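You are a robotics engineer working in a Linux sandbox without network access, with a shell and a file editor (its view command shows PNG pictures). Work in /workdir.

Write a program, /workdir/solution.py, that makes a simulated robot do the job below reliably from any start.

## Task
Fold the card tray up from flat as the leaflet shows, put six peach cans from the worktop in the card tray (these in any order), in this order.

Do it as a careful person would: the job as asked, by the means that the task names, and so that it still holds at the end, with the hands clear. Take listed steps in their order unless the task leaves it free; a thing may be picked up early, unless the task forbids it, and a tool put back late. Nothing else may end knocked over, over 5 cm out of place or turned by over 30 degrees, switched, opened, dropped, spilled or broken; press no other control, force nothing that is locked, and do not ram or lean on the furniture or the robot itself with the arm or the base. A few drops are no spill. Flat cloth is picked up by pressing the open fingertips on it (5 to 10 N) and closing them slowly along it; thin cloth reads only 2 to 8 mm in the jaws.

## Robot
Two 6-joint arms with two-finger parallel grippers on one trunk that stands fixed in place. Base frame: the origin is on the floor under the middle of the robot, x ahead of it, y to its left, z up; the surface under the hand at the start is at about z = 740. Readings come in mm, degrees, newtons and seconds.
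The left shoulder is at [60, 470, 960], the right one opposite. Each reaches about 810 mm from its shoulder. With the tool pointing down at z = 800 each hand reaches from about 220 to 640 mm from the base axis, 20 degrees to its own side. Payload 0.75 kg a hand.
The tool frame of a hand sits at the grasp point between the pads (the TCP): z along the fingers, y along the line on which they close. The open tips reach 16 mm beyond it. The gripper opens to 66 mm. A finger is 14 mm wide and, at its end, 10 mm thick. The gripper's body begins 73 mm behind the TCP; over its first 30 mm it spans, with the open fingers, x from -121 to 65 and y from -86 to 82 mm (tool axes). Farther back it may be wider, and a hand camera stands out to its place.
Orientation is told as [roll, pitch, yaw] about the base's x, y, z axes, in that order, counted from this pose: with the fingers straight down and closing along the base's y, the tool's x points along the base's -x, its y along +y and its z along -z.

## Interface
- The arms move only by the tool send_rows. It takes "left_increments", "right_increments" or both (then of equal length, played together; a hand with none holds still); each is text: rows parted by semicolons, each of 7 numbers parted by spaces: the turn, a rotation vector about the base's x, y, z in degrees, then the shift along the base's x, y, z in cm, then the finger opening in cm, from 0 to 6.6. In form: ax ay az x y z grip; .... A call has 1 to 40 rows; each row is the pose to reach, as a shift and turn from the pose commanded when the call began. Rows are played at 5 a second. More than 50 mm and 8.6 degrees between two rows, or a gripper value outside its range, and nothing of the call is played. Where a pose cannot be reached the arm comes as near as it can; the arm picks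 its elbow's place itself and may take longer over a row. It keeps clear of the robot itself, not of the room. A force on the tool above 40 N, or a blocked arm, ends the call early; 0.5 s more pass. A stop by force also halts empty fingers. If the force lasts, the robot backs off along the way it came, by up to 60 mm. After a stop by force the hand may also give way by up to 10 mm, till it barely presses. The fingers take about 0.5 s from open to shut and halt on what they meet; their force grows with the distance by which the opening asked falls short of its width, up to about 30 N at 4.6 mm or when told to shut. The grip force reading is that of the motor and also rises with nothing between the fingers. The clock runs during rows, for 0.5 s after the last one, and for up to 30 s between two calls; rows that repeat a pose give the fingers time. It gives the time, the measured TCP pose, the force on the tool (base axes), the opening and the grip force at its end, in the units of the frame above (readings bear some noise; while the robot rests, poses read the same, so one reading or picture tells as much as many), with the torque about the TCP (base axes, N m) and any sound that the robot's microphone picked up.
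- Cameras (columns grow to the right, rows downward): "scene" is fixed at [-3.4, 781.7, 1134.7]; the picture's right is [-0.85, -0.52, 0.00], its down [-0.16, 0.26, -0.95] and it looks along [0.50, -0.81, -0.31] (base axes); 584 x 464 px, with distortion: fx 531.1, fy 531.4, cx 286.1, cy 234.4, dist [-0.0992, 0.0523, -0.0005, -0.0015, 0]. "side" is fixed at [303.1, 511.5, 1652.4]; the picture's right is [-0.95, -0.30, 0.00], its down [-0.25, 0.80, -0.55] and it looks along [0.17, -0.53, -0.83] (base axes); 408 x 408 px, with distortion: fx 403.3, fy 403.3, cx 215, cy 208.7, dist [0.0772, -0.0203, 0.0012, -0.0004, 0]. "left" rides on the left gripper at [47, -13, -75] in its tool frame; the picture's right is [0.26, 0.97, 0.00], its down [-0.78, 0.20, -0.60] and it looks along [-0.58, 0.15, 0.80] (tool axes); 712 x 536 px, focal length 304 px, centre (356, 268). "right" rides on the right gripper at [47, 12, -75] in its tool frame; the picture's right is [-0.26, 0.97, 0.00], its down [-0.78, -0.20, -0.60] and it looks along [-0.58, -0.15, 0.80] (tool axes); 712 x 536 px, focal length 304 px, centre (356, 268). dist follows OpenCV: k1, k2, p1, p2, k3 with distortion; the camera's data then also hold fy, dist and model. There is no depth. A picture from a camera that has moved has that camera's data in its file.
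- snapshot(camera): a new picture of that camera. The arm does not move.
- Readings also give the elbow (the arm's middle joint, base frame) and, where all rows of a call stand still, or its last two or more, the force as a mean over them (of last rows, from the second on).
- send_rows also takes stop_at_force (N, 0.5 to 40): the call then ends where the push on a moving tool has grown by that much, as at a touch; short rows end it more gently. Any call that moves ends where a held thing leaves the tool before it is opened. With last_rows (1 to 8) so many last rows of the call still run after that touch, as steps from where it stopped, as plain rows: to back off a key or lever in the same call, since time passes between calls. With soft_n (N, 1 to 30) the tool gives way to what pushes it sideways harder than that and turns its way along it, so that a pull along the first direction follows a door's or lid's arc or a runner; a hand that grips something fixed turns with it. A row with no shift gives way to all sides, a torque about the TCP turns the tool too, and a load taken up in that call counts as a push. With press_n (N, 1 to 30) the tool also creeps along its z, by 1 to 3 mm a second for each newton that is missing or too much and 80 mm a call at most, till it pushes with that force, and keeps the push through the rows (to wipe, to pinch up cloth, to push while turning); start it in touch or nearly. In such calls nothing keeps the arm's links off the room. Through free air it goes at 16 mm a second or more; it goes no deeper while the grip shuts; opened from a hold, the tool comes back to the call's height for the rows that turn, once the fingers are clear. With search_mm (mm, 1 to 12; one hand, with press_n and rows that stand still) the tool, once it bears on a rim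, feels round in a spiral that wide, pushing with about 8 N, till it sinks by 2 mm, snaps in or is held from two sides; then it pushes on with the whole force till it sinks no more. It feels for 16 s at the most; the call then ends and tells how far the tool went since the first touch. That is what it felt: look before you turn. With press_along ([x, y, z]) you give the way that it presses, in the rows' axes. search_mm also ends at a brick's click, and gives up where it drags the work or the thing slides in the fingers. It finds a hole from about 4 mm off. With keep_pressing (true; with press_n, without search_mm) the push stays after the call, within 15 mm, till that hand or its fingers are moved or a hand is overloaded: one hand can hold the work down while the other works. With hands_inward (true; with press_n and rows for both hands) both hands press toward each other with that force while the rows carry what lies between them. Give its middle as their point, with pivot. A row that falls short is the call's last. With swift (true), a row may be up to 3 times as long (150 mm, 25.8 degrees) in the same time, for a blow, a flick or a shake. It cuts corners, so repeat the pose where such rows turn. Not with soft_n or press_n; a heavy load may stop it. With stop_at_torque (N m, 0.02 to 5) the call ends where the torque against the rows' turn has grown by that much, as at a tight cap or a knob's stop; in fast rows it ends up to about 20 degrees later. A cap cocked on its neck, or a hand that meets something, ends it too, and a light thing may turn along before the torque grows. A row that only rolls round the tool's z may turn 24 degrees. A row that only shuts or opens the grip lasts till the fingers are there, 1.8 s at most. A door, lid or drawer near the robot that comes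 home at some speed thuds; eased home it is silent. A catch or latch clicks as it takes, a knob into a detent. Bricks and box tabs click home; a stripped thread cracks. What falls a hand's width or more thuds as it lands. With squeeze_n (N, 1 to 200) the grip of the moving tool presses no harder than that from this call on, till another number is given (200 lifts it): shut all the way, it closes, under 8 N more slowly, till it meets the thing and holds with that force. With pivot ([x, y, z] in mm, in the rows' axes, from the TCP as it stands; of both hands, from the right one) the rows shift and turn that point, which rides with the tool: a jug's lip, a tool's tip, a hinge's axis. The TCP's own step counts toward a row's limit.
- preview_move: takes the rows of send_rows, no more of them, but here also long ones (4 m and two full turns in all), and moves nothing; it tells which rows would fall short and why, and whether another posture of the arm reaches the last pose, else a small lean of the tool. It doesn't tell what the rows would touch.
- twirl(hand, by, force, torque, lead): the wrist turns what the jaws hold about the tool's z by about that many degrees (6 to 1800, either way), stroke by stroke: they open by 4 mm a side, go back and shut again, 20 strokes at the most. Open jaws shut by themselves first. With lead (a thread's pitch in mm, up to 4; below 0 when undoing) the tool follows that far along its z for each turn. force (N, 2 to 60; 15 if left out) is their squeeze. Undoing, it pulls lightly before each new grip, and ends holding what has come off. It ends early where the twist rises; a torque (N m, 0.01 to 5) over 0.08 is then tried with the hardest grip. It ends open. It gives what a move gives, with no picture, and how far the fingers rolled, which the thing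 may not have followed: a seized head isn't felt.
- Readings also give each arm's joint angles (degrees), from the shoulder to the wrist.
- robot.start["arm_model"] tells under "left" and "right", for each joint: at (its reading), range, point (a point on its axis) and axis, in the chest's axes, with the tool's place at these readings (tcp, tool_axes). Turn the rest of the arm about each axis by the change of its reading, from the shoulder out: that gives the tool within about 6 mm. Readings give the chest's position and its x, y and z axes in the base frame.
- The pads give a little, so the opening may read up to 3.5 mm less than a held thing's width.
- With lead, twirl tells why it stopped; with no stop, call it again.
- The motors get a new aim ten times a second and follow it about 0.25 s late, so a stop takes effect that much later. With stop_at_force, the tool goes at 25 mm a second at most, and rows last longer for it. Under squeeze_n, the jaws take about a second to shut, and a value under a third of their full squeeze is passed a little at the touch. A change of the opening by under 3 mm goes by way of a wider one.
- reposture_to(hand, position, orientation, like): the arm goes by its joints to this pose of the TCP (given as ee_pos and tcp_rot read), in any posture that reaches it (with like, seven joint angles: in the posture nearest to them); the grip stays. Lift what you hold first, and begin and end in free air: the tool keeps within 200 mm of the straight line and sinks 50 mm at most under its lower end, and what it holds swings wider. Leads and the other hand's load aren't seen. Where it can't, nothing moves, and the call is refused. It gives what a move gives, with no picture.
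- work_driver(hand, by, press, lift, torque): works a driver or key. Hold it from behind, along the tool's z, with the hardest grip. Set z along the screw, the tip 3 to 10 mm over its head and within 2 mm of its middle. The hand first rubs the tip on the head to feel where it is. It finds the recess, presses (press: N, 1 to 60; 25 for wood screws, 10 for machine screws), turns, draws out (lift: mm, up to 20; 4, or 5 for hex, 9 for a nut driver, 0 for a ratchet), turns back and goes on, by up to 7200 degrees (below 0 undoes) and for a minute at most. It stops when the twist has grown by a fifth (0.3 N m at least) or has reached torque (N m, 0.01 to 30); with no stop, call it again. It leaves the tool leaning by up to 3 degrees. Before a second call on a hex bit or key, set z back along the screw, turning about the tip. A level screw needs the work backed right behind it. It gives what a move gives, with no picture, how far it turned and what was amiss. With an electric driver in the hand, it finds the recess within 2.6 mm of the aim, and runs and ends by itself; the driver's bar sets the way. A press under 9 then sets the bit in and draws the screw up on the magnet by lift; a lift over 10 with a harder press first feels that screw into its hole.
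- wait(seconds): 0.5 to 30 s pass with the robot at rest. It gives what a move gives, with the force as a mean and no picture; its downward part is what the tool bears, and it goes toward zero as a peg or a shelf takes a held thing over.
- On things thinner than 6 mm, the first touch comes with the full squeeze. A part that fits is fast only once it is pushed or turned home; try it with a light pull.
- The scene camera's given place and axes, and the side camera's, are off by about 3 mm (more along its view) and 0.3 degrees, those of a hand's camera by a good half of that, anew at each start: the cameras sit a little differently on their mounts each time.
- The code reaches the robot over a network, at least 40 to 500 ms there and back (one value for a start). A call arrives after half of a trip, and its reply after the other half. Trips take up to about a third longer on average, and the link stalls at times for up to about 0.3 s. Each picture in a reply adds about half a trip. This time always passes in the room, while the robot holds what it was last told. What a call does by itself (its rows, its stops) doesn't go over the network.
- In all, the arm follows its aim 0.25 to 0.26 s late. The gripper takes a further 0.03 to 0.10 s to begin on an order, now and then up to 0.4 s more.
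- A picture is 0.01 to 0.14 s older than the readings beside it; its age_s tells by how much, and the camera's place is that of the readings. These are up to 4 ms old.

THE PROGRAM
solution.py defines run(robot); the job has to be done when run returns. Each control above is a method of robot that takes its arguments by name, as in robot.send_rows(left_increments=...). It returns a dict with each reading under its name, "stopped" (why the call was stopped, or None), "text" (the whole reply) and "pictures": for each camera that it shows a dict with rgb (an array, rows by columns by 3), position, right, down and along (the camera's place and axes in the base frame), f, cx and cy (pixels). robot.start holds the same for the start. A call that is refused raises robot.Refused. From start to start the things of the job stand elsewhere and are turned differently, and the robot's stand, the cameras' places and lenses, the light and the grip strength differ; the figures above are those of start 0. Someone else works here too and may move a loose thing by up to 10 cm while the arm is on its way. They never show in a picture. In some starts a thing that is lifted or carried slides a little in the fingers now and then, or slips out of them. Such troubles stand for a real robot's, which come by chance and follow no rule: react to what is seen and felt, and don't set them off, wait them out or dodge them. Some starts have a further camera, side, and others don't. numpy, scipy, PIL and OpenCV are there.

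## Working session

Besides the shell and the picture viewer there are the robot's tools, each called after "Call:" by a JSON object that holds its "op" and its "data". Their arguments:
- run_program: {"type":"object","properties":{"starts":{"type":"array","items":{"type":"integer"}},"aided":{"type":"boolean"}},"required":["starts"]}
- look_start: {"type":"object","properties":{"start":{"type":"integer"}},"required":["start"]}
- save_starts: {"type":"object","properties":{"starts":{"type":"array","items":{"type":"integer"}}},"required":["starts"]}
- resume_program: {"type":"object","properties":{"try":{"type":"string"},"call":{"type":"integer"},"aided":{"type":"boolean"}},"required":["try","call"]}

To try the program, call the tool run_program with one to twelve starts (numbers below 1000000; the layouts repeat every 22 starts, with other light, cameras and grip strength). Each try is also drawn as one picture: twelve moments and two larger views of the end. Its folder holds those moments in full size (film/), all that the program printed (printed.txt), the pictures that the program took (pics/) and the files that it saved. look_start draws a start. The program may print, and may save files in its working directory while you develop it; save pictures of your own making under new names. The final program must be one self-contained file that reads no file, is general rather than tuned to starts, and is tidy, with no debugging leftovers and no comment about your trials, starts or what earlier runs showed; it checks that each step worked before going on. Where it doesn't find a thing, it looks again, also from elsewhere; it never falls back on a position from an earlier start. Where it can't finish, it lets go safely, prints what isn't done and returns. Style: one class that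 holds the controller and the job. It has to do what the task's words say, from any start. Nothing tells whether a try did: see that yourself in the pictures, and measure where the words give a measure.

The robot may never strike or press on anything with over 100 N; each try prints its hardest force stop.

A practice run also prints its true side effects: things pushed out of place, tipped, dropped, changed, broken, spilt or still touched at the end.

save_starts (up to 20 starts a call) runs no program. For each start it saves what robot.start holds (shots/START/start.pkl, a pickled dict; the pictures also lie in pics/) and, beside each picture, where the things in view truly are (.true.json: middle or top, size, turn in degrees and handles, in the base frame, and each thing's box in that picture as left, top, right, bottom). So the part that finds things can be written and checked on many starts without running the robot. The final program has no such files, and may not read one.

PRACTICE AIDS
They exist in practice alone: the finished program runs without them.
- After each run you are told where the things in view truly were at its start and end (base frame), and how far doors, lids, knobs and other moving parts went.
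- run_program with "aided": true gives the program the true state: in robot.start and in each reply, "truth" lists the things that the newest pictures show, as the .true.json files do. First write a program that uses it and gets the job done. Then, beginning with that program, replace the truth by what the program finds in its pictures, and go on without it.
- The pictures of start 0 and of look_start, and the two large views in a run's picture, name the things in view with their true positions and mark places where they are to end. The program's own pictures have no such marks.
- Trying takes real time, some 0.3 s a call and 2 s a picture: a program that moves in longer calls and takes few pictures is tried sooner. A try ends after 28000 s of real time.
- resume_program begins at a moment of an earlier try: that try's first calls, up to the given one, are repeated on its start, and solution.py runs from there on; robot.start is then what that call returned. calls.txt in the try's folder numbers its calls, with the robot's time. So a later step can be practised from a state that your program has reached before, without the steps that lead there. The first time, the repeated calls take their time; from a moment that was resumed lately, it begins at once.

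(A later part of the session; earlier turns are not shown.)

```bash
cd /workdir && ls -la . tools exp runs && wc -l tools/*.py
```

```text
.:
total 76
drwxr-xr-x  9 agent agent  4096 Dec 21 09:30 .
drwxr-xr-x 22 root  root   4096 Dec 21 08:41 ..
drwxr-xr-x  2 agent agent  4096 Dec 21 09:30 exp
-rwxr-xr-x  1 agent agent   162 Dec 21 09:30 mk.sh
drwxr-xr-x  2 agent agent  4096 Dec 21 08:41 pics
drwxr-xr-x 11 agent agent  4096 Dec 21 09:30 runs
drwxr-xr-x 42 agent agent  4096 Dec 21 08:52 shots
-rw-r--r--  1 agent agent 29986 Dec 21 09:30 solution.py
drwxr-xr-x  3 agent agent  4096 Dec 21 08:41 start0
drwxr-xr-x  2 agent agent  4096 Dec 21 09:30 tools
drwxr-xr-x  2 agent agent  4096 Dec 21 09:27 v

exp:
total 36
drwxr-xr-x 2 agent agent 4096 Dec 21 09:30 .
drwxr-xr-x 9 agent agent 4096 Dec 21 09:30 ..
-rw-r--r-- 1 agent agent 1211 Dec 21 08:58 e1.py
-rw-r--r-- 1 agent agent 1033 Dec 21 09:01 e2.py
-rw-r--r-- 1 agent agent 1247 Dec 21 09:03 e3.py
-rw-r--r-- 1 agent agent  995 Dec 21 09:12 e4.py
-rw-r--r-- 1 agent agent  841 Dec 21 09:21 e5.py
-rw-r--r-- 1 agent agent  533 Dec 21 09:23 e6.py
-rw-r--r-- 1 agent agent  815 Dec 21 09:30 e7.py

runs:
total 44
drwxr-xr-x 11 agent agent 4096 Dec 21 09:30 .
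drwxr-xr-x  9 agent agent 4096 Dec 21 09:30 ..
drwxr-xr-x  4 agent agent 4096 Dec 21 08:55 003_start0
drwxr-xr-x  4 agent agent 4096 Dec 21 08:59 004_start9
drwxr-xr-x  4 agent agent 4096 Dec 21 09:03 005_start9
drwxr-xr-x  4 agent agent 4096 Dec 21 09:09 006_start14
drwxr-xr-x  4 agent agent 4096 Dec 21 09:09 006_start9
drwxr-xr-x  4 agent agent 4096 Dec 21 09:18 007_start14
drwxr-xr-x  4 agent agent 4096 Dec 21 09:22 008_start9
drwxr-xr-x  4 agent agent 4096 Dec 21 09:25 009_start9
drwxr-xr-x  4 agent agent 4096 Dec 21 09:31 010_start9

tools:
total 168
drwxr-xr-x 2 agent agent  4096 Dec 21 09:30 .
drwxr-xr-x 9 agent agent  4096 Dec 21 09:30 ..
-rw-r--r-- 1 agent agent 24650 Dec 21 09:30 all.py
-rw-r--r-- 1 agent agent 29171 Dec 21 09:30 alldev.py
-rw-r--r-- 1 agent agent  1078 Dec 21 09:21 cal.py
-rw-r--r-- 1 agent agent  2217 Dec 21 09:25 cal2.py
-rw-r--r-- 1 agent agent  7870 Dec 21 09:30 core.py
-rw-r--r-- 1 agent agent   923 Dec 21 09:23 crop.py
-rw-r--r-- 1 agent agent  4521 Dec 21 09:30 dev.py
-rw-r--r-- 1 agent agent  2065 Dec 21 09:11 err.py
-rw-r--r-- 1 agent agent  2482 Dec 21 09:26 finger.py
-rw-r--r-- 1 agent agent  1530 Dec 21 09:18 idfit.py
-rw-r--r-- 1 agent agent 16780 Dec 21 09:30 job_base.py
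-rw-r--r-- 1 agent agent  6440 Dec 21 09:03 lib.py
-rw-r--r-- 1 agent agent  2472 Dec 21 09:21 lib2.py
-rw-r--r-- 1 agent agent   941 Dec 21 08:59 mont.py
-rw-r--r-- 1 agent agent   632 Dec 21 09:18 plot.py
-rw-r--r-- 1 agent agent   907 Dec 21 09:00 rect.py
-rw-r--r-- 1 agent agent  5608 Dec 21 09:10 shape.py
-rw-r--r-- 1 agent agent   686 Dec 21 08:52 sum.py
-rw-r--r-- 1 agent agent   369 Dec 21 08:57 t1.py
   497 tools/all.py
   566 tools/alldev.py
    18 tools/cal.py
    30 tools/cal2.py
   189 tools/core.py
    13 tools/crop.py
    69 tools/dev.py
    34 tools/err.py
    43 tools/finger.py
    25 tools/idfit.py
   308 tools/job_base.py
   109 tools/lib.py
    42 tools/lib2.py
    14 tools/mont.py
     9 tools/plot.py
    17 tools/rect.py
    81 tools/shape.py
    11 tools/sum.py
     8 tools/t1.py
  2083 total
```

```bash
cd /workdir && cat tools/core.py
```

```text
import cv2
import numpy as np
from scipy.ndimage import map_coordinates
from scipy.spatial.transform import Rotation

SIDE = {"left": 1, "right": -1}
HAND = {1: "left", -1: "right"}

# Arm: waist, shoulder, elbow, forearm roll, wrist pitch, wrist roll.
Q_LOW = np.array([-175.0, -104, 2, -175, -105, -175])
Q_HIGH = np.array([175.0, 70, 178, 175, 126, 175])
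FRICTION = np.array([0.17, 1.2, 0.45, 0.1, 0.25, 0.1])  # degrees by which a joint trails
SAG = np.array([0, 1.285, 0.59, 4.5, 2.5, 0])  # degrees per metre of weighted lever
TOOL_DOWN = np.diag([-1.0, 1, -1])
WRIST_TO_TOOL = np.array([[0, 0, 1.0], [0, 1, 0], [-1, 0, 0]])
TIP = np.array([4.0, 0, 16])  # middle of the shut fingertips, tool frame
FINGER_OUTLINE = np.array([[13.18, 14.31, -10.3], [9.25, -0.31, 14.56],
                           [-0.67, -0.6, 13.9], [-12.81, 2.77, -19.74]])

# Blank, lying flat: x across it, y along it, origin under its middle.
CARD = 3.0
WALL_X, WALL_EDGE = 76.5, 129.5
EAR_Y, END_Y, TOP_Y, INNER_Y, INNER_EDGE = 110.0, 113.3, 166.6, 173.3, 224.4

# Places in the vector of unknowns.
ARM = {"left": 0, "right": 17}  # joint offsets 6, stand 5, camera mount 6
FIXED = {"scene": 34, "side": 40}
SHAKE, TRAY, FOLDS = 46, 52, 58


def turn(axis, degrees):
    c, s = np.cos(np.radians(degrees)), np.sin(np.radians(degrees))
    return np.array({"x": [[1, 0, 0], [0, c, -s], [0, s, c]],
                     "y": [[c, 0, s], [0, 1, 0], [-s, 0, c]],
                     "z": [[c, -s, 0], [s, c, 0], [0, 0, 1]]}[axis])


def to_vector(matrix):
    return np.degrees(Rotation.from_matrix(matrix).as_rotvec())


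def to_matrix(vector):
    return Rotation.from_rotvec(np.radians(vector)).as_matrix()


def from_angles(a):
    return turn("z", a[2]) @ turn("y", a[1]) @ turn("x", a[0]) @ TOOL_DOWN


def unit(v):
    return np.asarray(v, float) / np.linalg.norm(v)


def wrap(degrees):
    return (degrees + 180) % 360 - 180


def tool_axes(along, closing):
    """Tool axes from the way the fingers point and the line on which they close."""
    z = unit(along)
    y = unit(closing - z * (z @ closing))
    return np.column_stack([np.cross(y, z), y, z])


def shoulder(hand):
    return np.array([60.0, 470 * SIDE[hand], 960])


def links(hand, q):
    """Axes of the upper arm, the forearm, the rolled forearm and the wrist."""
    s = SIDE[hand]
    upper = turn("z", -s * q[0]) @ turn("y", q[1])
    fore = upper @ turn("y", q[2] - 90)
    rolled = fore @ turn("x", -s * q[3])
    return upper, fore, rolled, rolled @ turn("y", q[4]) @ turn("x", -s * q[5])


def forward(hand, q):
    upper, fore, _, wrist = links(hand, q)
    p = shoulder(hand) + upper @ [60, 0, 300] + 300 * fore[:, 0] + 199.7 * wrist[:, 0]
    return p, wrist @ WRIST_TO_TOOL


def inverse(hand, p, axes, near=None):
    """Joint angles for a tool pose, or None if it lies beyond reach."""
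    s, upper, crook = SIDE[hand], np.hypot(60, 300), np.degrees(np.arctan2(60, 300))
    w = p - 199.7 * axes[:, 2] - shoulder(hand)
    cos = (w @ w - upper ** 2 - 300 ** 2) / (2 * upper * 300)
    if abs(cos) > 1:
        return None
    bend = np.arccos(cos)
    lean = np.arctan2(np.hypot(w[0], w[1]), w[2]) - np.arctan2(300 * np.sin(bend), upper + 300 * cos)
    q = [-s * np.degrees(np.arctan2(w[1], w[0])), np.degrees(lean) - crook, np.degrees(bend) + crook]
    m = (turn("z", -s * q[0]) @ turn("y", q[1] + q[2] - 90)).T @ axes @ WRIST_TO_TOOL.T
    a, b, c = np.degrees([np.arctan2(m[1, 0], -m[2, 0]), np.arccos(np.clip(m[0, 0], -1, 1)),
                          np.arctan2(m[0, 1], m[0, 2])])
    both = [np.array(q + [-s * a, b, -s * c]), np.array(q + [wrap(180 - s * a), -b, wrap(180 - s * c)])]
    return both[0] if near is None else min(both, key=lambda o: np.abs(o - near).sum())


def joint_room(q):
    """Degrees left to the nearest joint limit or to a stretched elbow."""
    return -99 if q is None else min((q - Q_LOW).min(), (Q_HIGH - q).min(), q[2] - 22)


def sag(hand, q):
    upper, fore, rolled, wrist = links(hand, q)
    elbow, arm, tool = upper @ [60, 0, 300], 300 * fore[:, 0], 100 * wrist[:, 0]
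    levers = np.array([0 * arm, 3 * elbow + 2 * arm + tool, 2 * arm + tool, tool, tool, 0 * arm])
    about = np.array([upper[:, 1]] * 3 + [-SIDE[hand] * fore[:, 0]] + [rolled[:, 1]] * 2)
    return SAG * (np.cross(levers, [0, 0, -1e-3]) * about).sum(1)


def make_panels():
    """name: (parent, point on the crease, crease axis, outline, cut edges), all as lying flat."""
    def mirrored(half, axis):
        flip = [-1, 1] if axis == "x" else [1, -1]
        return np.array(half + [np.multiply(p, flip) for p in half[::-1]], float)

    base = mirrored([(WALL_X, -END_Y), (WALL_X, END_Y)], "x")
    wall = mirrored([(WALL_X, EAR_Y), (WALL_EDGE, EAR_Y)], "y")
    ear = np.array([(127.5, EAR_Y), (124.3, 157.7), (111.7, 182.5), (83.5, 182.5), (79.5, 178.5), (79.5, EAR_Y)])
    outer = mirrored([(78, END_Y), (78, TOP_Y)], "x")
    top = mirrored([(74, TOP_Y), (74, INNER_Y)], "x")
    inner = mirrored([(74, INNER_Y), (70.9, INNER_EDGE), (55.5, INNER_EDGE), (53.5, 227.3), (27.5, 227.3),
                      (25.5, INNER_EDGE)], "x")
    panels = {("base",): (None, None, None, base, [])}
    for s in (1, -1):
        panels["wall", s] = (("base",), [s * WALL_X, 0], [0, -s, 0], wall * [s, 1], [1])
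    for s in (1, -1):
        for k in (1, -1):
            panels["ear", k, s] = (("wall", k), [0, s * EAR_Y], [s, 0, 0], ear * [k, s], [0, 1, 2, 4])
        panels["outer", s] = (("base",), [0, s * END_Y], [s, 0, 0], outer * [1, s], [0, 2])
        panels["top", s] = (("outer", s), [0, s * TOP_Y], [s, 0, 0], top * [1, s], [])
        panels["inner", s] = (("top", s), [0, s * INNER_Y], [s, 0, 0], inner * [1, s], [0, 1, 5, 9, 10])
    return panels


PANELS = make_panels()
FOLD = {name: FOLDS + i for i, name in enumerate(list(PANELS)[1:])}


def make_edge_points():
    """Points along the cut edges: panel number, place and outward direction."""
    found = []
    for number, (_, _, _, outline, cuts) in enumerate(PANELS.values()):
        for i in cuts:
            a, b = outline[i], outline[i + 1]
            length, way = np.linalg.norm(b - a), unit(b - a)
            out = np.array([way[1], -way[0]])
            out *= np.sign(out @ (a - outline.mean(0)))
            found += [(number, *(a + way * t), 0, *out, 0) for t in np.linspace(3, length - 3, int(length / 4))]
    found = np.array(found)
    return found[:, 0].astype(int), found[:, 1:4], found[:, 4:]


EDGE_PANEL, EDGE_POINT, EDGE_OUT = make_edge_points()


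def place_panels(x):
    """For each panel the axes and the origin that carry its flat middle plane into the room."""
    axes = to_matrix([x[TRAY + 3], x[TRAY + 4], 0]) @ turn("z", x[TRAY + 5])
    placed = {("base",): (axes, x[TRAY:TRAY + 3] + axes[:, 2] * CARD / 2)}
    for name, index in FOLD.items():
        parent, point, axis = PANELS[name][:3]
        (axes, origin), point = placed[parent], np.array([*point, 0.0])
        fold = turn("x", axis[0] * x[index]) if axis[0] else turn("y", axis[1] * x[index])
        placed[name] = (axes @ fold, origin + axes @ (point - fold @ point))
    return placed


def project(pic, camera, points):
    d = (points - camera[0]) @ camera[1]
    depth = np.maximum(d[..., 2], 1)
    u, v = d[..., 0] / depth, d[..., 1] / depth
    if "dist" in pic:
        k1, k2, p1, p2, k3 = pic["dist"]
        r = np.minimum(u * u + v * v, 1)
        grow = 1 + r * (k1 + r * (k2 + r * k3))
        u, v = u * grow + 2 * p1 * u * v + p2 * (r + 2 * u * u), v * grow + p1 * (r + 2 * v * v) + 2 * p2 * u * v
    return np.stack([pic["f"] * u + pic["cx"] - 0.5, pic.get("fy", pic["f"]) * v + pic["cy"] - 0.5], -1)


def sample(image, pixels, outside=np.nan):
    return map_coordinates(image, [pixels[..., 1], pixels[..., 0]], order=1, cval=outside)


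class Unfinished(Exception):
    """A step could not be done."""
```

```bash
cd /workdir && cat tools/job_base.py tools/dev.py exp/e7.py mk.sh
```

```text
class TrayJob:
    """Folds the card tray and fills it with the cans."""

    def __init__(self, robot):
        self.robot = robot
        self.reading = robot.start
        self.grip = {h: 66.0 for h in SIDE}
        self.commanded = {h: self.read_pose(h) for h in SIDE}
        self.aim = {}
        self.heading = {h: np.zeros(6) for h in SIDE}
        self.mount = {}
        for hand in SIDE:
            pic, (p, axes) = robot.start["pictures"][hand], self.read_pose(hand)
            self.mount[hand] = (axes.T @ (pic["position"] - p), axes.T @ self.given_camera(pic)[1])
        arm = [1.5] * 6 + [2.5] * 3 + [0.3] * 2 + [1.7] * 3 + [0.2] * 3
        fixed = [4.0] * 3 + [0.35] * 3
        self.x = np.zeros(FOLDS + len(FOLD))
        self.x[TRAY + 2] = 740
        self.cov = np.diag(np.square(arm * 2 + fixed * 2 + [1] * 6 + [10, 10, 1, 0.05, 0.05, 3] + [0.1] * len(FOLD)))

    # ------------------------------------------------------------------ moving

    def read_pose(self, hand):
        return np.array(self.reading[hand + "_ee_pos"], float), from_angles(self.reading[hand + "_tcp_rot"])

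    def read_joints(self, hand, pose=None):
        rough = np.delete(np.array(self.reading[hand + "_joint angles"], float), 2)
        q = inverse(hand, *(pose or self.read_pose(hand)), near=rough)
        return rough if q is None else q

    def true_tool(self, hand, q, x=None):
        """Where the tool really is when the joints read q."""
        error = (self.x if x is None else x)[ARM[hand]:]
        p, axes = forward(hand, q + error[:6])
        tilt = to_matrix([*error[9:11], 0])
        return shoulder(hand) + error[6:9] + tilt @ (p - shoulder(hand)), tilt @ axes

    def joints_for(self, hand, p, axes, near=None):
        """The joint readings at which the tool really has this pose."""
        error = self.x[ARM[hand]:]
        tilt = to_matrix([*error[9:11], 0])
        q = inverse(hand, shoulder(hand) + tilt.T @ (p - shoulder(hand) - error[6:9]), tilt.T @ axes, near)
        return None if q is None else q - error[:6]

    def tool(self, hand):
        return self.true_tool(hand, self.read_joints(hand))

    def call(self, control, **arguments):
        reply = getattr(self.robot, control)(**arguments)
        if "left_ee_pos" in reply:
            self.reading = reply
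        return reply

    def take_up(self, hand, position, angles):
        """Send an arm to an absolute pose; from then on its commanded pose is known."""
        self.call("reposture_to", hand=hand, position=list(position), orientation=list(angles))
        self.commanded[hand] = (np.array(position, float), from_angles(angles))
        self.aim[hand] = self.tool(hand)

    def line(self, hand, stops, step=20.0, swing=5.0, start=None):
        """Rows along straight lines through stops (place, axes, opening); None keeps a value."""
        p0, axes0, grip0 = start or (*self.aim[hand], self.grip[hand])
        rows = []
        for p, axes, grip in stops:
            p = p0 if p is None else np.asarray(p, float)
            axes = axes0 if axes is None else axes
            grip = grip0 if grip is None else grip
            change = to_vector(axes @ axes0.T)
            n = int(np.ceil(max(np.linalg.norm(p - p0) / step, np.linalg.norm(change) / swing, 0.5) - 1e-6))
            rows += [(p0 + (p - p0) * k / n, to_matrix(change * k / n) @ axes0, grip) for k in range(1, n + 1)]
            p0, axes0, grip0 = p, axes, grip
        return rows

    def swing(self, hand, p, axes, grip=None, start=None):
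        """Rows that take the arm to a pose evenly in its joints."""
        p0, axes0, grip0 = start or (*self.aim[hand], self.grip[hand])
        q0 = self.joints_for(hand, p0, axes0, self.read_joints(hand))
        q1 = self.joints_for(hand, np.asarray(p, float), axes)
        if joint_room(q1) < 0:
            raise Unfinished(f"the {hand} arm cannot reach {np.round(p)}")
        fine = [self.true_tool(hand, q) for q in np.linspace(q0, q1, 9)]
        size = max(max(np.linalg.norm(a[0] - b[0]) / 28, np.linalg.norm(to_vector(a[1] @ b[1].T)) / 7)
                   for a, b in zip(fine, fine[1:]))
        path = np.linspace(q0, q1, int(8 * size) + 2)[1:]
        return [(*self.true_tool(hand, q), grip0 if grip is None else grip) for q in path]

    def commands_for(self, hand, rows):
        """Poses to command so that the soft, sticking joints follow the rows."""
        last, out = self.read_joints(hand), []
        for p, axes, grip in rows:
            q = self.joints_for(hand, p, axes, last)
            if joint_room(q) < 0:
                raise Unfinished(f"the {hand} arm cannot reach {np.round(p)}")
            self.heading[hand] = np.clip(self.heading[hand] + (q - last) / 0.08, -1, 1)
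            out.append((*forward(hand, q + FRICTION * self.heading[hand] - sag(hand, q)), grip))
            last = q
        self.aim[hand] = rows[-1][:2]
        return out

    def play(self, paths, **options):
        """Play rows of one hand or of both together; tell whether they ran to their end."""
        count = max(len(rows) for rows in paths.values())
        paths = {h: self.commands_for(h, rows + rows[-1:] * (count - len(rows))) for h, rows in paths.items()}
        fine = {h: [(*self.commanded[h], None)] for h in paths}
        for i in range(count):
            steps = {h: (fine[h][-1], paths[h][i]) for h in paths}
            n = max(len(self.line(h, [b], 48, 8.3, a)) for h, (a, b) in steps.items())
            for h, (a, b) in steps.items():
                change = to_vector(b[1] @ a[1].T)
                fine[h] += [(a[0] + (b[0] - a[0]) * k / n, to_matrix(change * k / n) @ a[1], b[2])
                            for k in range(1, n + 1)]
        for first in range(1, len(next(iter(fine.values()))), 40):
            texts = {}
            for hand, rows in fine.items():
                p0, axes0 = self.commanded[hand]
                numbers = [[*to_vector(axes @ axes0.T), *(p - p0) / 10, grip / 10]
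                           for p, axes, grip in rows[first:first + 40]]
                texts[hand + "_increments"] = ";".join(" ".join(f"{v:.3f}" for v in row) for row in numbers)
                *pose, self.grip[hand] = rows[first:first + 40][-1]
                self.commanded[hand] = tuple(pose)
            reply = self.call("send_rows", **texts, **options)
            if reply["stopped"] or "out of reach" in reply["text"]:
                for hand in paths:
                    self.commanded[hand] = self.read_pose(hand)
                    self.aim[hand] = self.tool(hand)
                return False
        return True

    def move(self, hand, p=None, axes=None, grip=None, step=20.0, swing=5.0, hold=0, **options):
        rows = self.line(hand, [(p, axes, grip)], step, swing)
        return self.play({hand: rows + rows[-1:] * hold}, **options)

    # ------------------------------------------------------------------ seeing

    @staticmethod
    def given_camera(pic):
        return np.asarray(pic["position"], float), np.column_stack([pic["right"], pic["down"], pic["along"]])

    def prepare(self, name, pic):
        """Add what the fits need to a picture."""
        rgb = cv2.GaussianBlur(pic["rgb"].astype(np.float32), (0, 0), 0.7)
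        pic = dict(pic, name=name, light=rgb.max(-1), red=(rgb[..., 0] - rgb[..., 1]) / (rgb[..., 0] + rgb[..., 1] + 20))
        if name in SIDE:
            place, axes = self.given_camera(pic)
            axes = axes @ self.mount[name][1].T
            pic["joints"] = self.read_joints(name, (place - axes @ self.mount[name][0], axes))
            pic["opening"] = self.reading[name + "_grip_width"]
        return pic

    def picture(self, name):
        return self.prepare(name, self.call("snapshot", camera=name)["pictures"][name])

    def camera_on_tool(self, hand, x):
        error = x[ARM[hand] + 11:]
        return self.mount[hand][0] + error[:3], to_matrix(error[3:6]) @ self.mount[hand][1]

    def camera(self, pic, x=None):
        """The true place and axes of the camera that took a picture."""
        x, name = self.x if x is None else x, pic["name"]
        if name in SIDE:
            p, axes = self.true_tool(name, pic["joints"], x)
            offset, lens = self.camera_on_tool(name, x)
            place, axes = p + axes @ offset, axes @ lens
        else:
            place, axes = self.given_camera(pic)
            place, axes = place + x[FIXED[name]:][:3], to_matrix(x[FIXED[name]:][3:6]) @ axes
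        return place + x[SHAKE:SHAKE + 3], to_matrix(x[SHAKE + 3:SHAKE + 6]) @ axes

    def loosen(self, indices, spread):
        self.cov[indices, indices] += np.square(spread)

    def fit_fingers(self, pic):
        """Find how the hand's camera sits on its mount from the outline of the open fingers."""
        hand, points, ways = pic["name"], [], []
        for s in (1, -1):
            corners = FINGER_OUTLINE * [1, s, 1] + [0, s * 33, 0]
            for a, b in zip(corners, corners[1:]):
                points += [a + (b - a) * t for t in np.linspace(0.15, 0.85, 10)]
                ways += [s * unit(b - a)] * 10
        points, ways, x = np.array(points), np.array(ways), self.x.copy()
        free = ARM[hand] + 11 + np.arange(3)
        for reach in (16, 12, 8, 5, 3):
            pixels = project(pic, self.camera_on_tool(hand, x), points)
            along = project(pic, self.camera_on_tool(hand, x), points + ways) - pixels
            normal = along[:, ::-1] * [-1, 1] / np.linalg.norm(along, axis=1)[:, None]
            t = np.arange(-reach - 1, reach + 1.01, 0.25)
            light = sample(pic["light"], pixels[:, None] + normal[:, None] * t[:, None], 0)
            rise = (light[:, 8:] - light[:, :-8]) * (light[:, :-8] < 70)
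            miss, good = t[4:-4][rise.argmax(1)], rise.max(1) > 10
            slopes = np.column_stack([((project(pic, self.camera_on_tool(hand, x), points - d) - pixels) * normal).sum(1)
                                      for d in np.eye(3) * 0.1]) * 10
            step = np.zeros(3)
            for _ in range(8):
                weight = good / (1 + ((miss - slopes @ step) / max(0.5, reach / 4)) ** 2)
                step = np.linalg.solve(slopes.T @ (slopes * weight[:, None]) + np.eye(3) * 0.3,
                                       slopes.T @ (weight * miss) - 0.3 * x[free])
            x[free] += step
        if weight.mean() > 0.4:
            gain = self.cov[:, free] @ np.linalg.inv(self.cov[np.ix_(free, free)] + np.eye(3) * 0.35 ** 2)
            self.x += gain @ (x[free] - self.x[free])
            self.cov -= gain @ self.cov[free]
        return weight.mean() > 0.4

    def card_edges(self, pic, x, camera):
        """The model's cut edges as the camera sees them: room points, pixels, outward normals, visibility."""
        placed = list(place_panels(x).values())
        axes = np.array([a for a, _ in placed])[EDGE_PANEL]
        points = np.einsum("nij,nj->ni", axes, EDGE_POINT) + np.array([o for _, o in placed])[EDGE_PANEL]
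        facing = ((camera[0] - points) * axes[:, :, 2]).sum(1) / np.linalg.norm(camera[0] - points, axis=1)
        points = points + axes[:, :, 2] * np.sign(facing)[:, None] * CARD / 2
        out = np.einsum("nij,nj->ni", axes, EDGE_OUT)
        pixels = project(pic, camera, points)
        along = project(pic, camera, points + np.cross(axes[:, :, 2], out)) - pixels
        normal = along[:, ::-1] * [-1, 1] / (np.linalg.norm(along, axis=1)[:, None] + 1e-9)
        normal *= np.sign(((project(pic, camera, points + out) - pixels) * normal).sum(1))[:, None]
        seen = (np.abs(facing) > 0.12) & ((points - camera[0]) @ camera[1][:, 2] > 25)
        rays = points - camera[0]
        for number, ((a, origin), panel) in enumerate(zip(placed, PANELS.values())):
            start, way = (camera[0] - origin) @ a, rays @ a
            t = -start[2] / (way[:, 2] + 1e-9)
            hit = start[:2] + way[:, :2] * t[:, None]
            inside = ((hit > panel[3].min(0) - 1.5) & (hit < panel[3].max(0) + 1.5)).all(1)
            seen &= ~(inside & (t > 0) & ((1 - t) * np.abs(way[:, 2]) > 2.5) & (EDGE_PANEL != number))
        return points, pixels, normal, seen

    def edge_slopes(self, pic, x, camera, points, normal):
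        """How each unknown shifts each edge point along its normal, in pixels."""
        pixels = project(pic, camera, points)
        pull = np.column_stack([((project(pic, camera, points + d) - pixels) * normal).sum(1)
                                for d in np.eye(3) * 0.01]) * 100
        slopes = np.zeros((len(points), len(x)))
        first, count = (ARM[pic["name"]], 17) if pic["name"] in SIDE else (FIXED[pic["name"]], 6)
        spin = np.radians(np.cross(points - camera[0], pull))
        for i in [*range(first, first + count), *range(SHAKE, SHAKE + 6)]:
            moved = self.camera(pic, x + 0.01 * (np.arange(len(x)) == i))
            slopes[:, i] = -100 * (pull @ (moved[0] - camera[0]) + spin @ to_vector(moved[1] @ camera[1].T))
        slopes[:, TRAY:TRAY + 3] = pull
        slopes[:, TRAY + 3:TRAY + 6] = np.radians(np.cross(points - x[TRAY:TRAY + 3], pull))
        placed = place_panels(x)
        for number, name in enumerate(PANELS):
            own = EDGE_PANEL == number
            while name in FOLD:
                parent, point, axis = PANELS[name][:3]
                axes, origin = placed[name]
                slopes[own, FOLD[name]] = np.radians(np.cross(points[own] - origin - axes @ [*point, 0], pull[own])) @ (axes @ axis)
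                name = parent
        return slopes

    @staticmethod
    def find_edges(pic, pixels, normal, reach):
        """How far along each normal the red of the card ends, and whether it does."""
        far = np.ceil(reach.max())
        t = np.arange(-far - 4, far + 4.01, 0.5)
        spots = pixels[:, None] + normal[:, None] * t[:, None]
        red, light = sample(pic["red"], spots), sample(pic["light"], spots, 0)
        drop = red[:, 6:-10] - red[:, 10:-6]
        clean = (red[:, 2:-14] > 0.28) & (np.minimum(red[:, 16:], red[:, 12:-4]) < 0.24) & (light[:, 16:] > 45)
        drop = np.where(clean & np.isfinite(drop) & (np.abs(t[8:-8]) <= reach[:, None]), drop, 0)
        best = np.clip((np.minimum(drop, 0.3) * (1 - 0.5 * np.abs(t[8:-8]) / reach[:, None])).argmax(1), 1, drop.shape[1] - 2)
        a, b, c = (drop[np.arange(len(drop)), best + k] for k in (-1, 0, 1))
        return t[8:-8][best] + 0.5 * np.clip((a - c) / (2 * (a - 2 * b + c) - 1e-9), -1, 1), b > 0.05

    def fit_card(self, pic):
        """Update all unknowns from the card's edges in a picture; returns the share of each panel's edges found."""
        shake = np.arange(SHAKE, SHAKE + 6)
        self.x[shake], self.cov[shake], self.cov[:, shake] = 0, 0, 0
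        self.loosen(shake, [0.4] * 3 + [0.1] * 3 if pic["name"] in SIDE else 0.01)
        x, prior = self.x.copy(), np.linalg.inv(self.cov)
        height, width = pic["red"].shape
        for scale in (1, 0.7, 0.45, 0.25, 0.12, 0.05, 0, 0):
            camera = self.camera(pic, x)
            points, pixels, normal, seen = self.card_edges(pic, x, camera)
            seen &= ((pixels > 4) & (pixels < [width - 5, height - 5])).all(1)
            if seen.sum() < 8:
                return {}
            slopes = self.edge_slopes(pic, x, camera, points, normal)[seen]
            doubt = np.sqrt(np.einsum("ni,ij,nj->n", slopes, self.cov, slopes))
            reach = 3 + scale * np.minimum(2.5 * doubt, 70)
            miss, good = self.find_edges(pic, pixels[seen], normal[seen], reach)
            step, noise = np.zeros(len(x)), reach / 4
            for k in range(5):
                weight = good / (1 + ((miss - slopes @ step) / (noise if k else 3 * noise)) ** 2) ** 2 / (1.5 * noise) ** 2
                information = prior + slopes.T @ (slopes * weight[:, None])
                step = np.linalg.solve(information, slopes.T @ (weight * miss) + prior @ (self.x - x))
            x += step
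        fits = good & (np.abs(miss) < 1.5)
        if fits.sum() < 8:
            return {}
        self.x, self.cov = x, np.linalg.inv(information)
        return {name: (int(fits[EDGE_PANEL[seen] == i].sum()), int((EDGE_PANEL[seen] == i).sum()))
                for i, name in enumerate(PANELS)}

    def look(self, *names):
        return [self.fit_card(self.picture(name)) for name in names]

    def on_tray(self, x, y, z):
        """A point given in the tray's frame, in the room."""
        return self.x[TRAY:TRAY + 3] + self.tray_axes() @ [x, y, z]

    def tray_axes(self):
        return turn("z", self.x[TRAY + 5])

    @staticmethod
    def tcp(tip, axes, offset=0.0):
        """Where the TCP is when the fingertip that stands offset along the tool's y is at tip."""
        return tip - axes @ (TIP + [0, offset, 0])


import pickle, os, time
np.set_printoptions(precision=1, suppress=True, linewidth=200)
def short(name): return name[0][0].upper() + ''.join('+' if s > 0 else '-' for s in name[1:])
class Dev(TrayJob):
    def __init__(s, robot, state=None):
        s.n = 0; s.truth = {}; s.flip = None; s.log = []; s.fresh = set()
        if state:
            s.__dict__.update(pickle.load(open(state, 'rb'))); s.robot = robot; s.reading = robot.start if 'left_ee_pos' in robot.start else s.reading
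        else:
            TrayJob.__init__(s, robot); s.note(robot.start)
    def note(s, r):
        T = r.get('truth') or []
        if r.get('pictures'): s.fresh = set()
        for t in T:
            if t['name'] == 'card tray':
                s.truth['tray'] = t
                if s.flip is None: s.flip = 1 if t['yaw'] < 0 else -1
        for t in T:
            w = t['name'].split()[2:]
            if 'now' in t and t['name'].startswith('card'):
                sg = lambda k: s.flip * (1 if k in ('left', 'back') else -1)
                k = ('wall', sg(w[0])) if len(w) == 2 else ('ear', sg(w[1]), sg(w[0])) if w[2] == 'ear' else ('top' if w[2] == 'top' else w[1], sg(w[0]))
                s.truth[k] = t['now']; s.fresh.add(k)
        if T: s.cans_true = [t for t in T if t['name'] == 'peach can']
    def call(s, control, **a):
        r = TrayJob.call(s, control, **a); s.n += 1; s.note(r)
        odd = [l for l in r['text'].split('\n') if not l.startswith(('time', 'left_', 'right_', 'chest', 'stops so', 'left joints', 'right joints', 'taken'))]
        if odd and control != 'preview_move': print('  !!', s.n, odd)
        if control == 'send_rows': s.log.append((s.n, {k: v for k, v in r.items() if k not in ('truth', 'text', 'pictures')}, dict(s.commanded), dict(s.aim), dict(s.heading), s.x.copy()))
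        return r
    def picture(s, name):
        pic = TrayJob.picture(s, name)
        pickle.dump(dict(pic={k: v for k, v in pic.items() if k not in ('red', 'light')}, x=s.x, cov=s.cov, mount=s.mount, truth=dict(s.truth), fresh=set(s.fresh),
                         rd={k: v for k, v in s.reading.items() if k not in ('pictures', 'truth')}), open(f'snap{s.n:03d}_{name}.pkl', 'wb'))
        return pic
    def snap(s, *names):
        for n in names: s.picture(n)
    def save(s, tag=''):
        d = {k: v for k, v in s.__dict__.items() if k != 'robot'}; d['reading'] = {k: v for k, v in s.reading.items() if k != 'pictures'}
        pickle.dump(d, open(f'state{s.n}.pkl', 'wb')); print('STATE', s.n, tag)
    def true_tray(s):
        t = s.truth['tray']; return np.array([*t['centre'], wrap(t['yaw'] + 90 * s.flip)])
    def ang(s, tag=''):
        print(s.n, tag, 'true', s.true_tray(), s.truth['tray'].get('tilt'), ' '.join(f"{short(k)}{s.truth[k]:.0f}{'' if k in s.fresh else '?'}" for k in FOLD if k in s.truth and abs(s.truth[k]) >= .5))
    def est(s, tag=''):
        sd = np.sqrt(np.diag(s.cov))
        print(s.n, tag, 'est ', s.x[[TRAY, TRAY + 1, TRAY + 2, TRAY + 5]], sd[[TRAY, TRAY + 1, TRAY + 2, TRAY + 5]], ' '.join(f"{short(k)}{s.x[i]:.0f}~{sd[i]:.0f}" for k, i in FOLD.items() if abs(s.x[i]) >= .5))
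    def st(s, h, tag='', side=0):
        p, R = s.tool(h); T = s.tray_axes(); g = s.reading[h + '_grip_width']; o = s.on_tray(0, 0, 0)
        print(f'{s.n} {tag} {h[0]} tip', *[T.T @ (p + R @ (TIP + [0, k * g / 2, 0]) - o) for k in ((1, -1) if side == 2 else (side,))], 'lag', T.T @ (s.aim[h][0] - p), 'F', T.T @ np.array(s.reading[h + '_wrist_force']), 'g', g)
    def use_truth(s, tray=True):
        for k, i in FOLD.items():
            if k in s.fresh: s.x[i] = s.truth[k]
    def begin(s):
        t = s.true_tray(); s.x[[TRAY, TRAY + 1, TRAY + 5]] = t[[0, 1, 3]]
        pics = {n: s.prepare(n, p) for n, p in s.robot.start['pictures'].items()}
        for h in SIDE: print(s.fit_fingers(pics[h]), s.x[ARM[h] + 11:][:3])
        for p in pics.values(): s.fit_card(p)
        for h, k in SIDE.items(): s.take_up(h, [320, 230 * k, 960], [0, 0, -20 * k])
        T = s.tray_axes()
        for tip, z, yaw in [((-70, 130, 130), (0, -.1, -1), 20), ((-40, 110, 90), (.1, -.5, -1), 90), ((30, 110, 70), (.3, -.5, -1), 140), ((-60, 120, 70), (-.1, -.3, -1), -10)]:
            P = {}
            for h, k in SIDE.items():
                m = np.array([1, k, 1]); R = tool_axes(T @ (z * m), T @ turn('z', -k * yaw)[:, 1])
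                P[h] = s.swing(h, s.tcp(s.on_tray(*(tip * m)), R), R)
            s.play(P); s.look('left', 'right')
        s.est(); s.ang(); s.save('calibrated')
def run(robot):
    b=Dev(robot); b.begin(); T=b.tray_axes(); P=b.on_tray
    b.play({'right':b.swing('right',[330,-230,900],from_angles([0,0,20]))})
    R=tool_axes(T@[0,-.5,-1],T@[1,0,-3/66]); h='left'
    near=P(68,40,3)
    b.play({h:b.swing(h,b.tcp(near+[0,0,30],R,-33),R,66)}); b.st(h,'',2); b.look(h); b.est(); near=P(68,40,3)
    for dz in (8,2,-3,-6):
        b.move(h,b.tcp(near+[0,0,dz],R,-33),R,step=8); b.st(h,dz,2)
    b.snap(h); b.save()
    for g in (60,54):
        b.move(h,b.tcp(near+[0,0,-6],R,-g/2),R,g,hold=1); b.st(h,g,2); print(b.reading[h+'_grip_force']); b.snap(h); b.ang()
    for a,g in ((5,54),(10,54),(18,54),(26,52),(26,40),(20,25),(10,10)):
        R2=T@turn('y',-a)@T.T@R
        b.move(h,b.tcp(near+[0,0,-6],R2,-g/2),R2,g,swing=2); b.st(h,(a,g),2); b.snap(h); b.ang()
    b.save()
#!/bin/bash
cd /workdir; cat tools/core.py tools/job_*.py > tools/all.py; cat tools/all.py tools/dev.py > tools/alldev.py; cat tools/alldev.py "$1" > solution.py
```

```bash
cd /workdir && cat tools/mont.py tools/crop.py && tail -50 runs/010_start9/printed.txt && python3 tools/mont.py L 3 500
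```

```text
import sys,glob,pickle,cv2,numpy as np,os
# usage: mont.py run cols scale [n1 n2 ... | cam]
run=sorted(glob.glob(f'/workdir/runs/{sys.argv[1]}*'))[-1] if sys.argv[1]!='L' else sorted(glob.glob('/workdir/runs/*'))[-1]
cols=int(sys.argv[2]); W=int(sys.argv[3]); sel=sys.argv[4:]
fs=sorted(glob.glob(run+'/snap*.pkl'),key=lambda f:int(os.path.basename(f)[4:].split('_')[0]))
if sel: fs=[f for f in fs if str(int(os.path.basename(f)[4:].split('_')[0])) in sel or f.split('_')[-1][:-4] in sel]
ims=[]
for f in fs:
    im=pickle.load(open(f,'rb'))['pic']['rgb'][...,::-1]
    im=(255*(im/255.)**0.65).astype(np.uint8)
    im=cv2.resize(im,(W,int(W*.76)),interpolation=cv2.INTER_AREA if W<600 else cv2.INTER_CUBIC)
    cv2.putText(im,os.path.basename(f)[4:-4],(4,16),0,.55,(0,255,255),2); ims.append(im)
while len(ims)%cols: ims.append(ims[0]*0)
cv2.imwrite('/workdir/v/a.png',np.vstack([np.hstack(ims[i:i+cols]) for i in range(0,len(ims),cols)]))
import sys,glob,pickle,cv2,numpy as np,os
# crop.py run cols x0 y0 w h zoom sel...
run=sorted(glob.glob(f'/workdir/runs/{sys.argv[1]}*'))[-1] if sys.argv[1]!='L' else sorted(glob.glob('/workdir/runs/*'))[-1]
cols,x0,y0,w,h=map(int,sys.argv[2:7]); z=float(sys.argv[7]); sel=sys.argv[8:]
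fs=sorted(glob.glob(run+'/snap*.pkl'),key=lambda f:int(os.path.basename(f)[4:].split('_')[0]))
if sel: fs=[f for f in fs if str(int(os.path.basename(f)[4:].split('_')[0])) in sel or f.split('_')[-1][:-4] in sel]
ims=[]
for f in fs:
    im=pickle.load(open(f,'rb'))['pic']['rgb'][y0:y0+h,x0:x0+w,::-1]
    im=cv2.resize((255*(im/255.)**0.65).astype(np.uint8),None,fx=z,fy=z,interpolation=cv2.INTER_CUBIC)
    cv2.putText(im,os.path.basename(f)[4:-4],(4,16),0,.55,(0,255,255),2); ims.append(im)
while len(ims)%cols: ims.append(ims[0]*0)
cv2.imwrite('/workdir/v/a.png',np.vstack([np.hstack(ims[i:i+cols]) for i in range(0,len(ims),cols)]))
True [-1.9  0.1  3. ]
True [ 0.4 -2.9  0.7]
14  est  [403.4 -51.1 739.5  10.1] [2.1 2.1 0.9 0.2] 
14  true [405. -49. 741.  10.] 0 
STATE 14 calibrated
16  l tip [133.6  40.5  34.6] [67.8 39.1 35.4] lag [ 0.3  0.8 -2.3] F [-6.   7.7  0.6] g 65.9
17  est  [403.1 -50.9 739.5  10.1] [2.  2.  0.9 0.2] 
18 8 l tip [135.   41.9  10.9] [69.1 40.4 11.7] lag [-1.1 -0.5 -0.6] F [-1.6  2.9  1.7] g 65.9
19 2 l tip [135.8  41.2   6.1] [69.9 39.6  6.5] lag [-1.8  0.2 -1.6] F [ 1.1 -0.5  1.8] g 65.9
20 -3 l tip [135.2  40.4   2.6] [69.3 39.   3. ] lag [-1.2  0.8 -3.1] F [ 1.4 -1.3  3.5] g 65.9
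21 -6 l tip [135.   39.6   2.4] [69.1 38.3  2.8] lag [-1.   1.5 -5.9] F [-3.2  4.2  5.5] g 65.9
STATE 22 
23 60 l tip [131.5  39.    2.2] [71.2 37.3  2.4] lag [-3.2  2.1 -5.5] F [ 3.9 -3.2 11.5] g 60.3
0.5
24  true [407. -50. 741.  10.] 0 
25 54 l tip [128.9  39.7   2.6] [73.7 37.9  2.9] lag [-6.1  1.4 -5.9] F [ 7.2 -8.2  6.5] g 55.2
2.6
26  true [406. -50. 741.  10.] 0 
27 (5, 54) l tip [125.8  40.3   8. ] [72.  39.1  3.5] lag [-3.9  0.6 -6.6] F [ 7.4 -7.9 -0.2] g 54.0
28  true [405. -50. 741.  10.] 0 
29 (10, 54) l tip [125.1  39.9  13. ] [71.9 38.7  3.8] lag [-3.8  1.  -6.9] F [ 5.8 -6.2 -0.3] g 54.0
30  true [405. -50. 741.  10.] 0 
31 (18, 54) l tip [122.9  39.4  21.4] [71.5 38.3  4.9] lag [-3.4  1.5 -8. ] F [ 4.4 -4.8  0.2] g 54.0
32  true [405. -50. 741.  10.] 0 
33 (26, 52) l tip [117.8  39.1  28.7] [71.8 37.7  6.5] lag [-3.3  1.8 -9.3] F [ 4.5 -6.7  0.8] g 51.1
34  true [405. -51. 741.  10.] 0 
35 (26, 40) l tip [109.5  39.5  23.6] [73.8 38.4  6.1] lag [-5.4  1.1 -9.1] F [ 1.9 -0.3  5. ] g 39.8
36  true [406. -51. 741.  10.] 0 
37 (20, 25) l tip [97.  39.1 13.5] [74.8 38.5  5.4] lag [-5.9  1.3 -8.2] F [-1.8  6.1  5.4] g 23.7
38  true [406. -51. 742.  10.] 0 
39 (10, 10) l tip [81.3 38.5  5.6] [71.9 38.3  3.9] lag [-3.5  1.5 -6.9] F [-3.   5.   3.7] g 9.6
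40  true [403. -53. 741.  10.] 0 
STATE 40 
```

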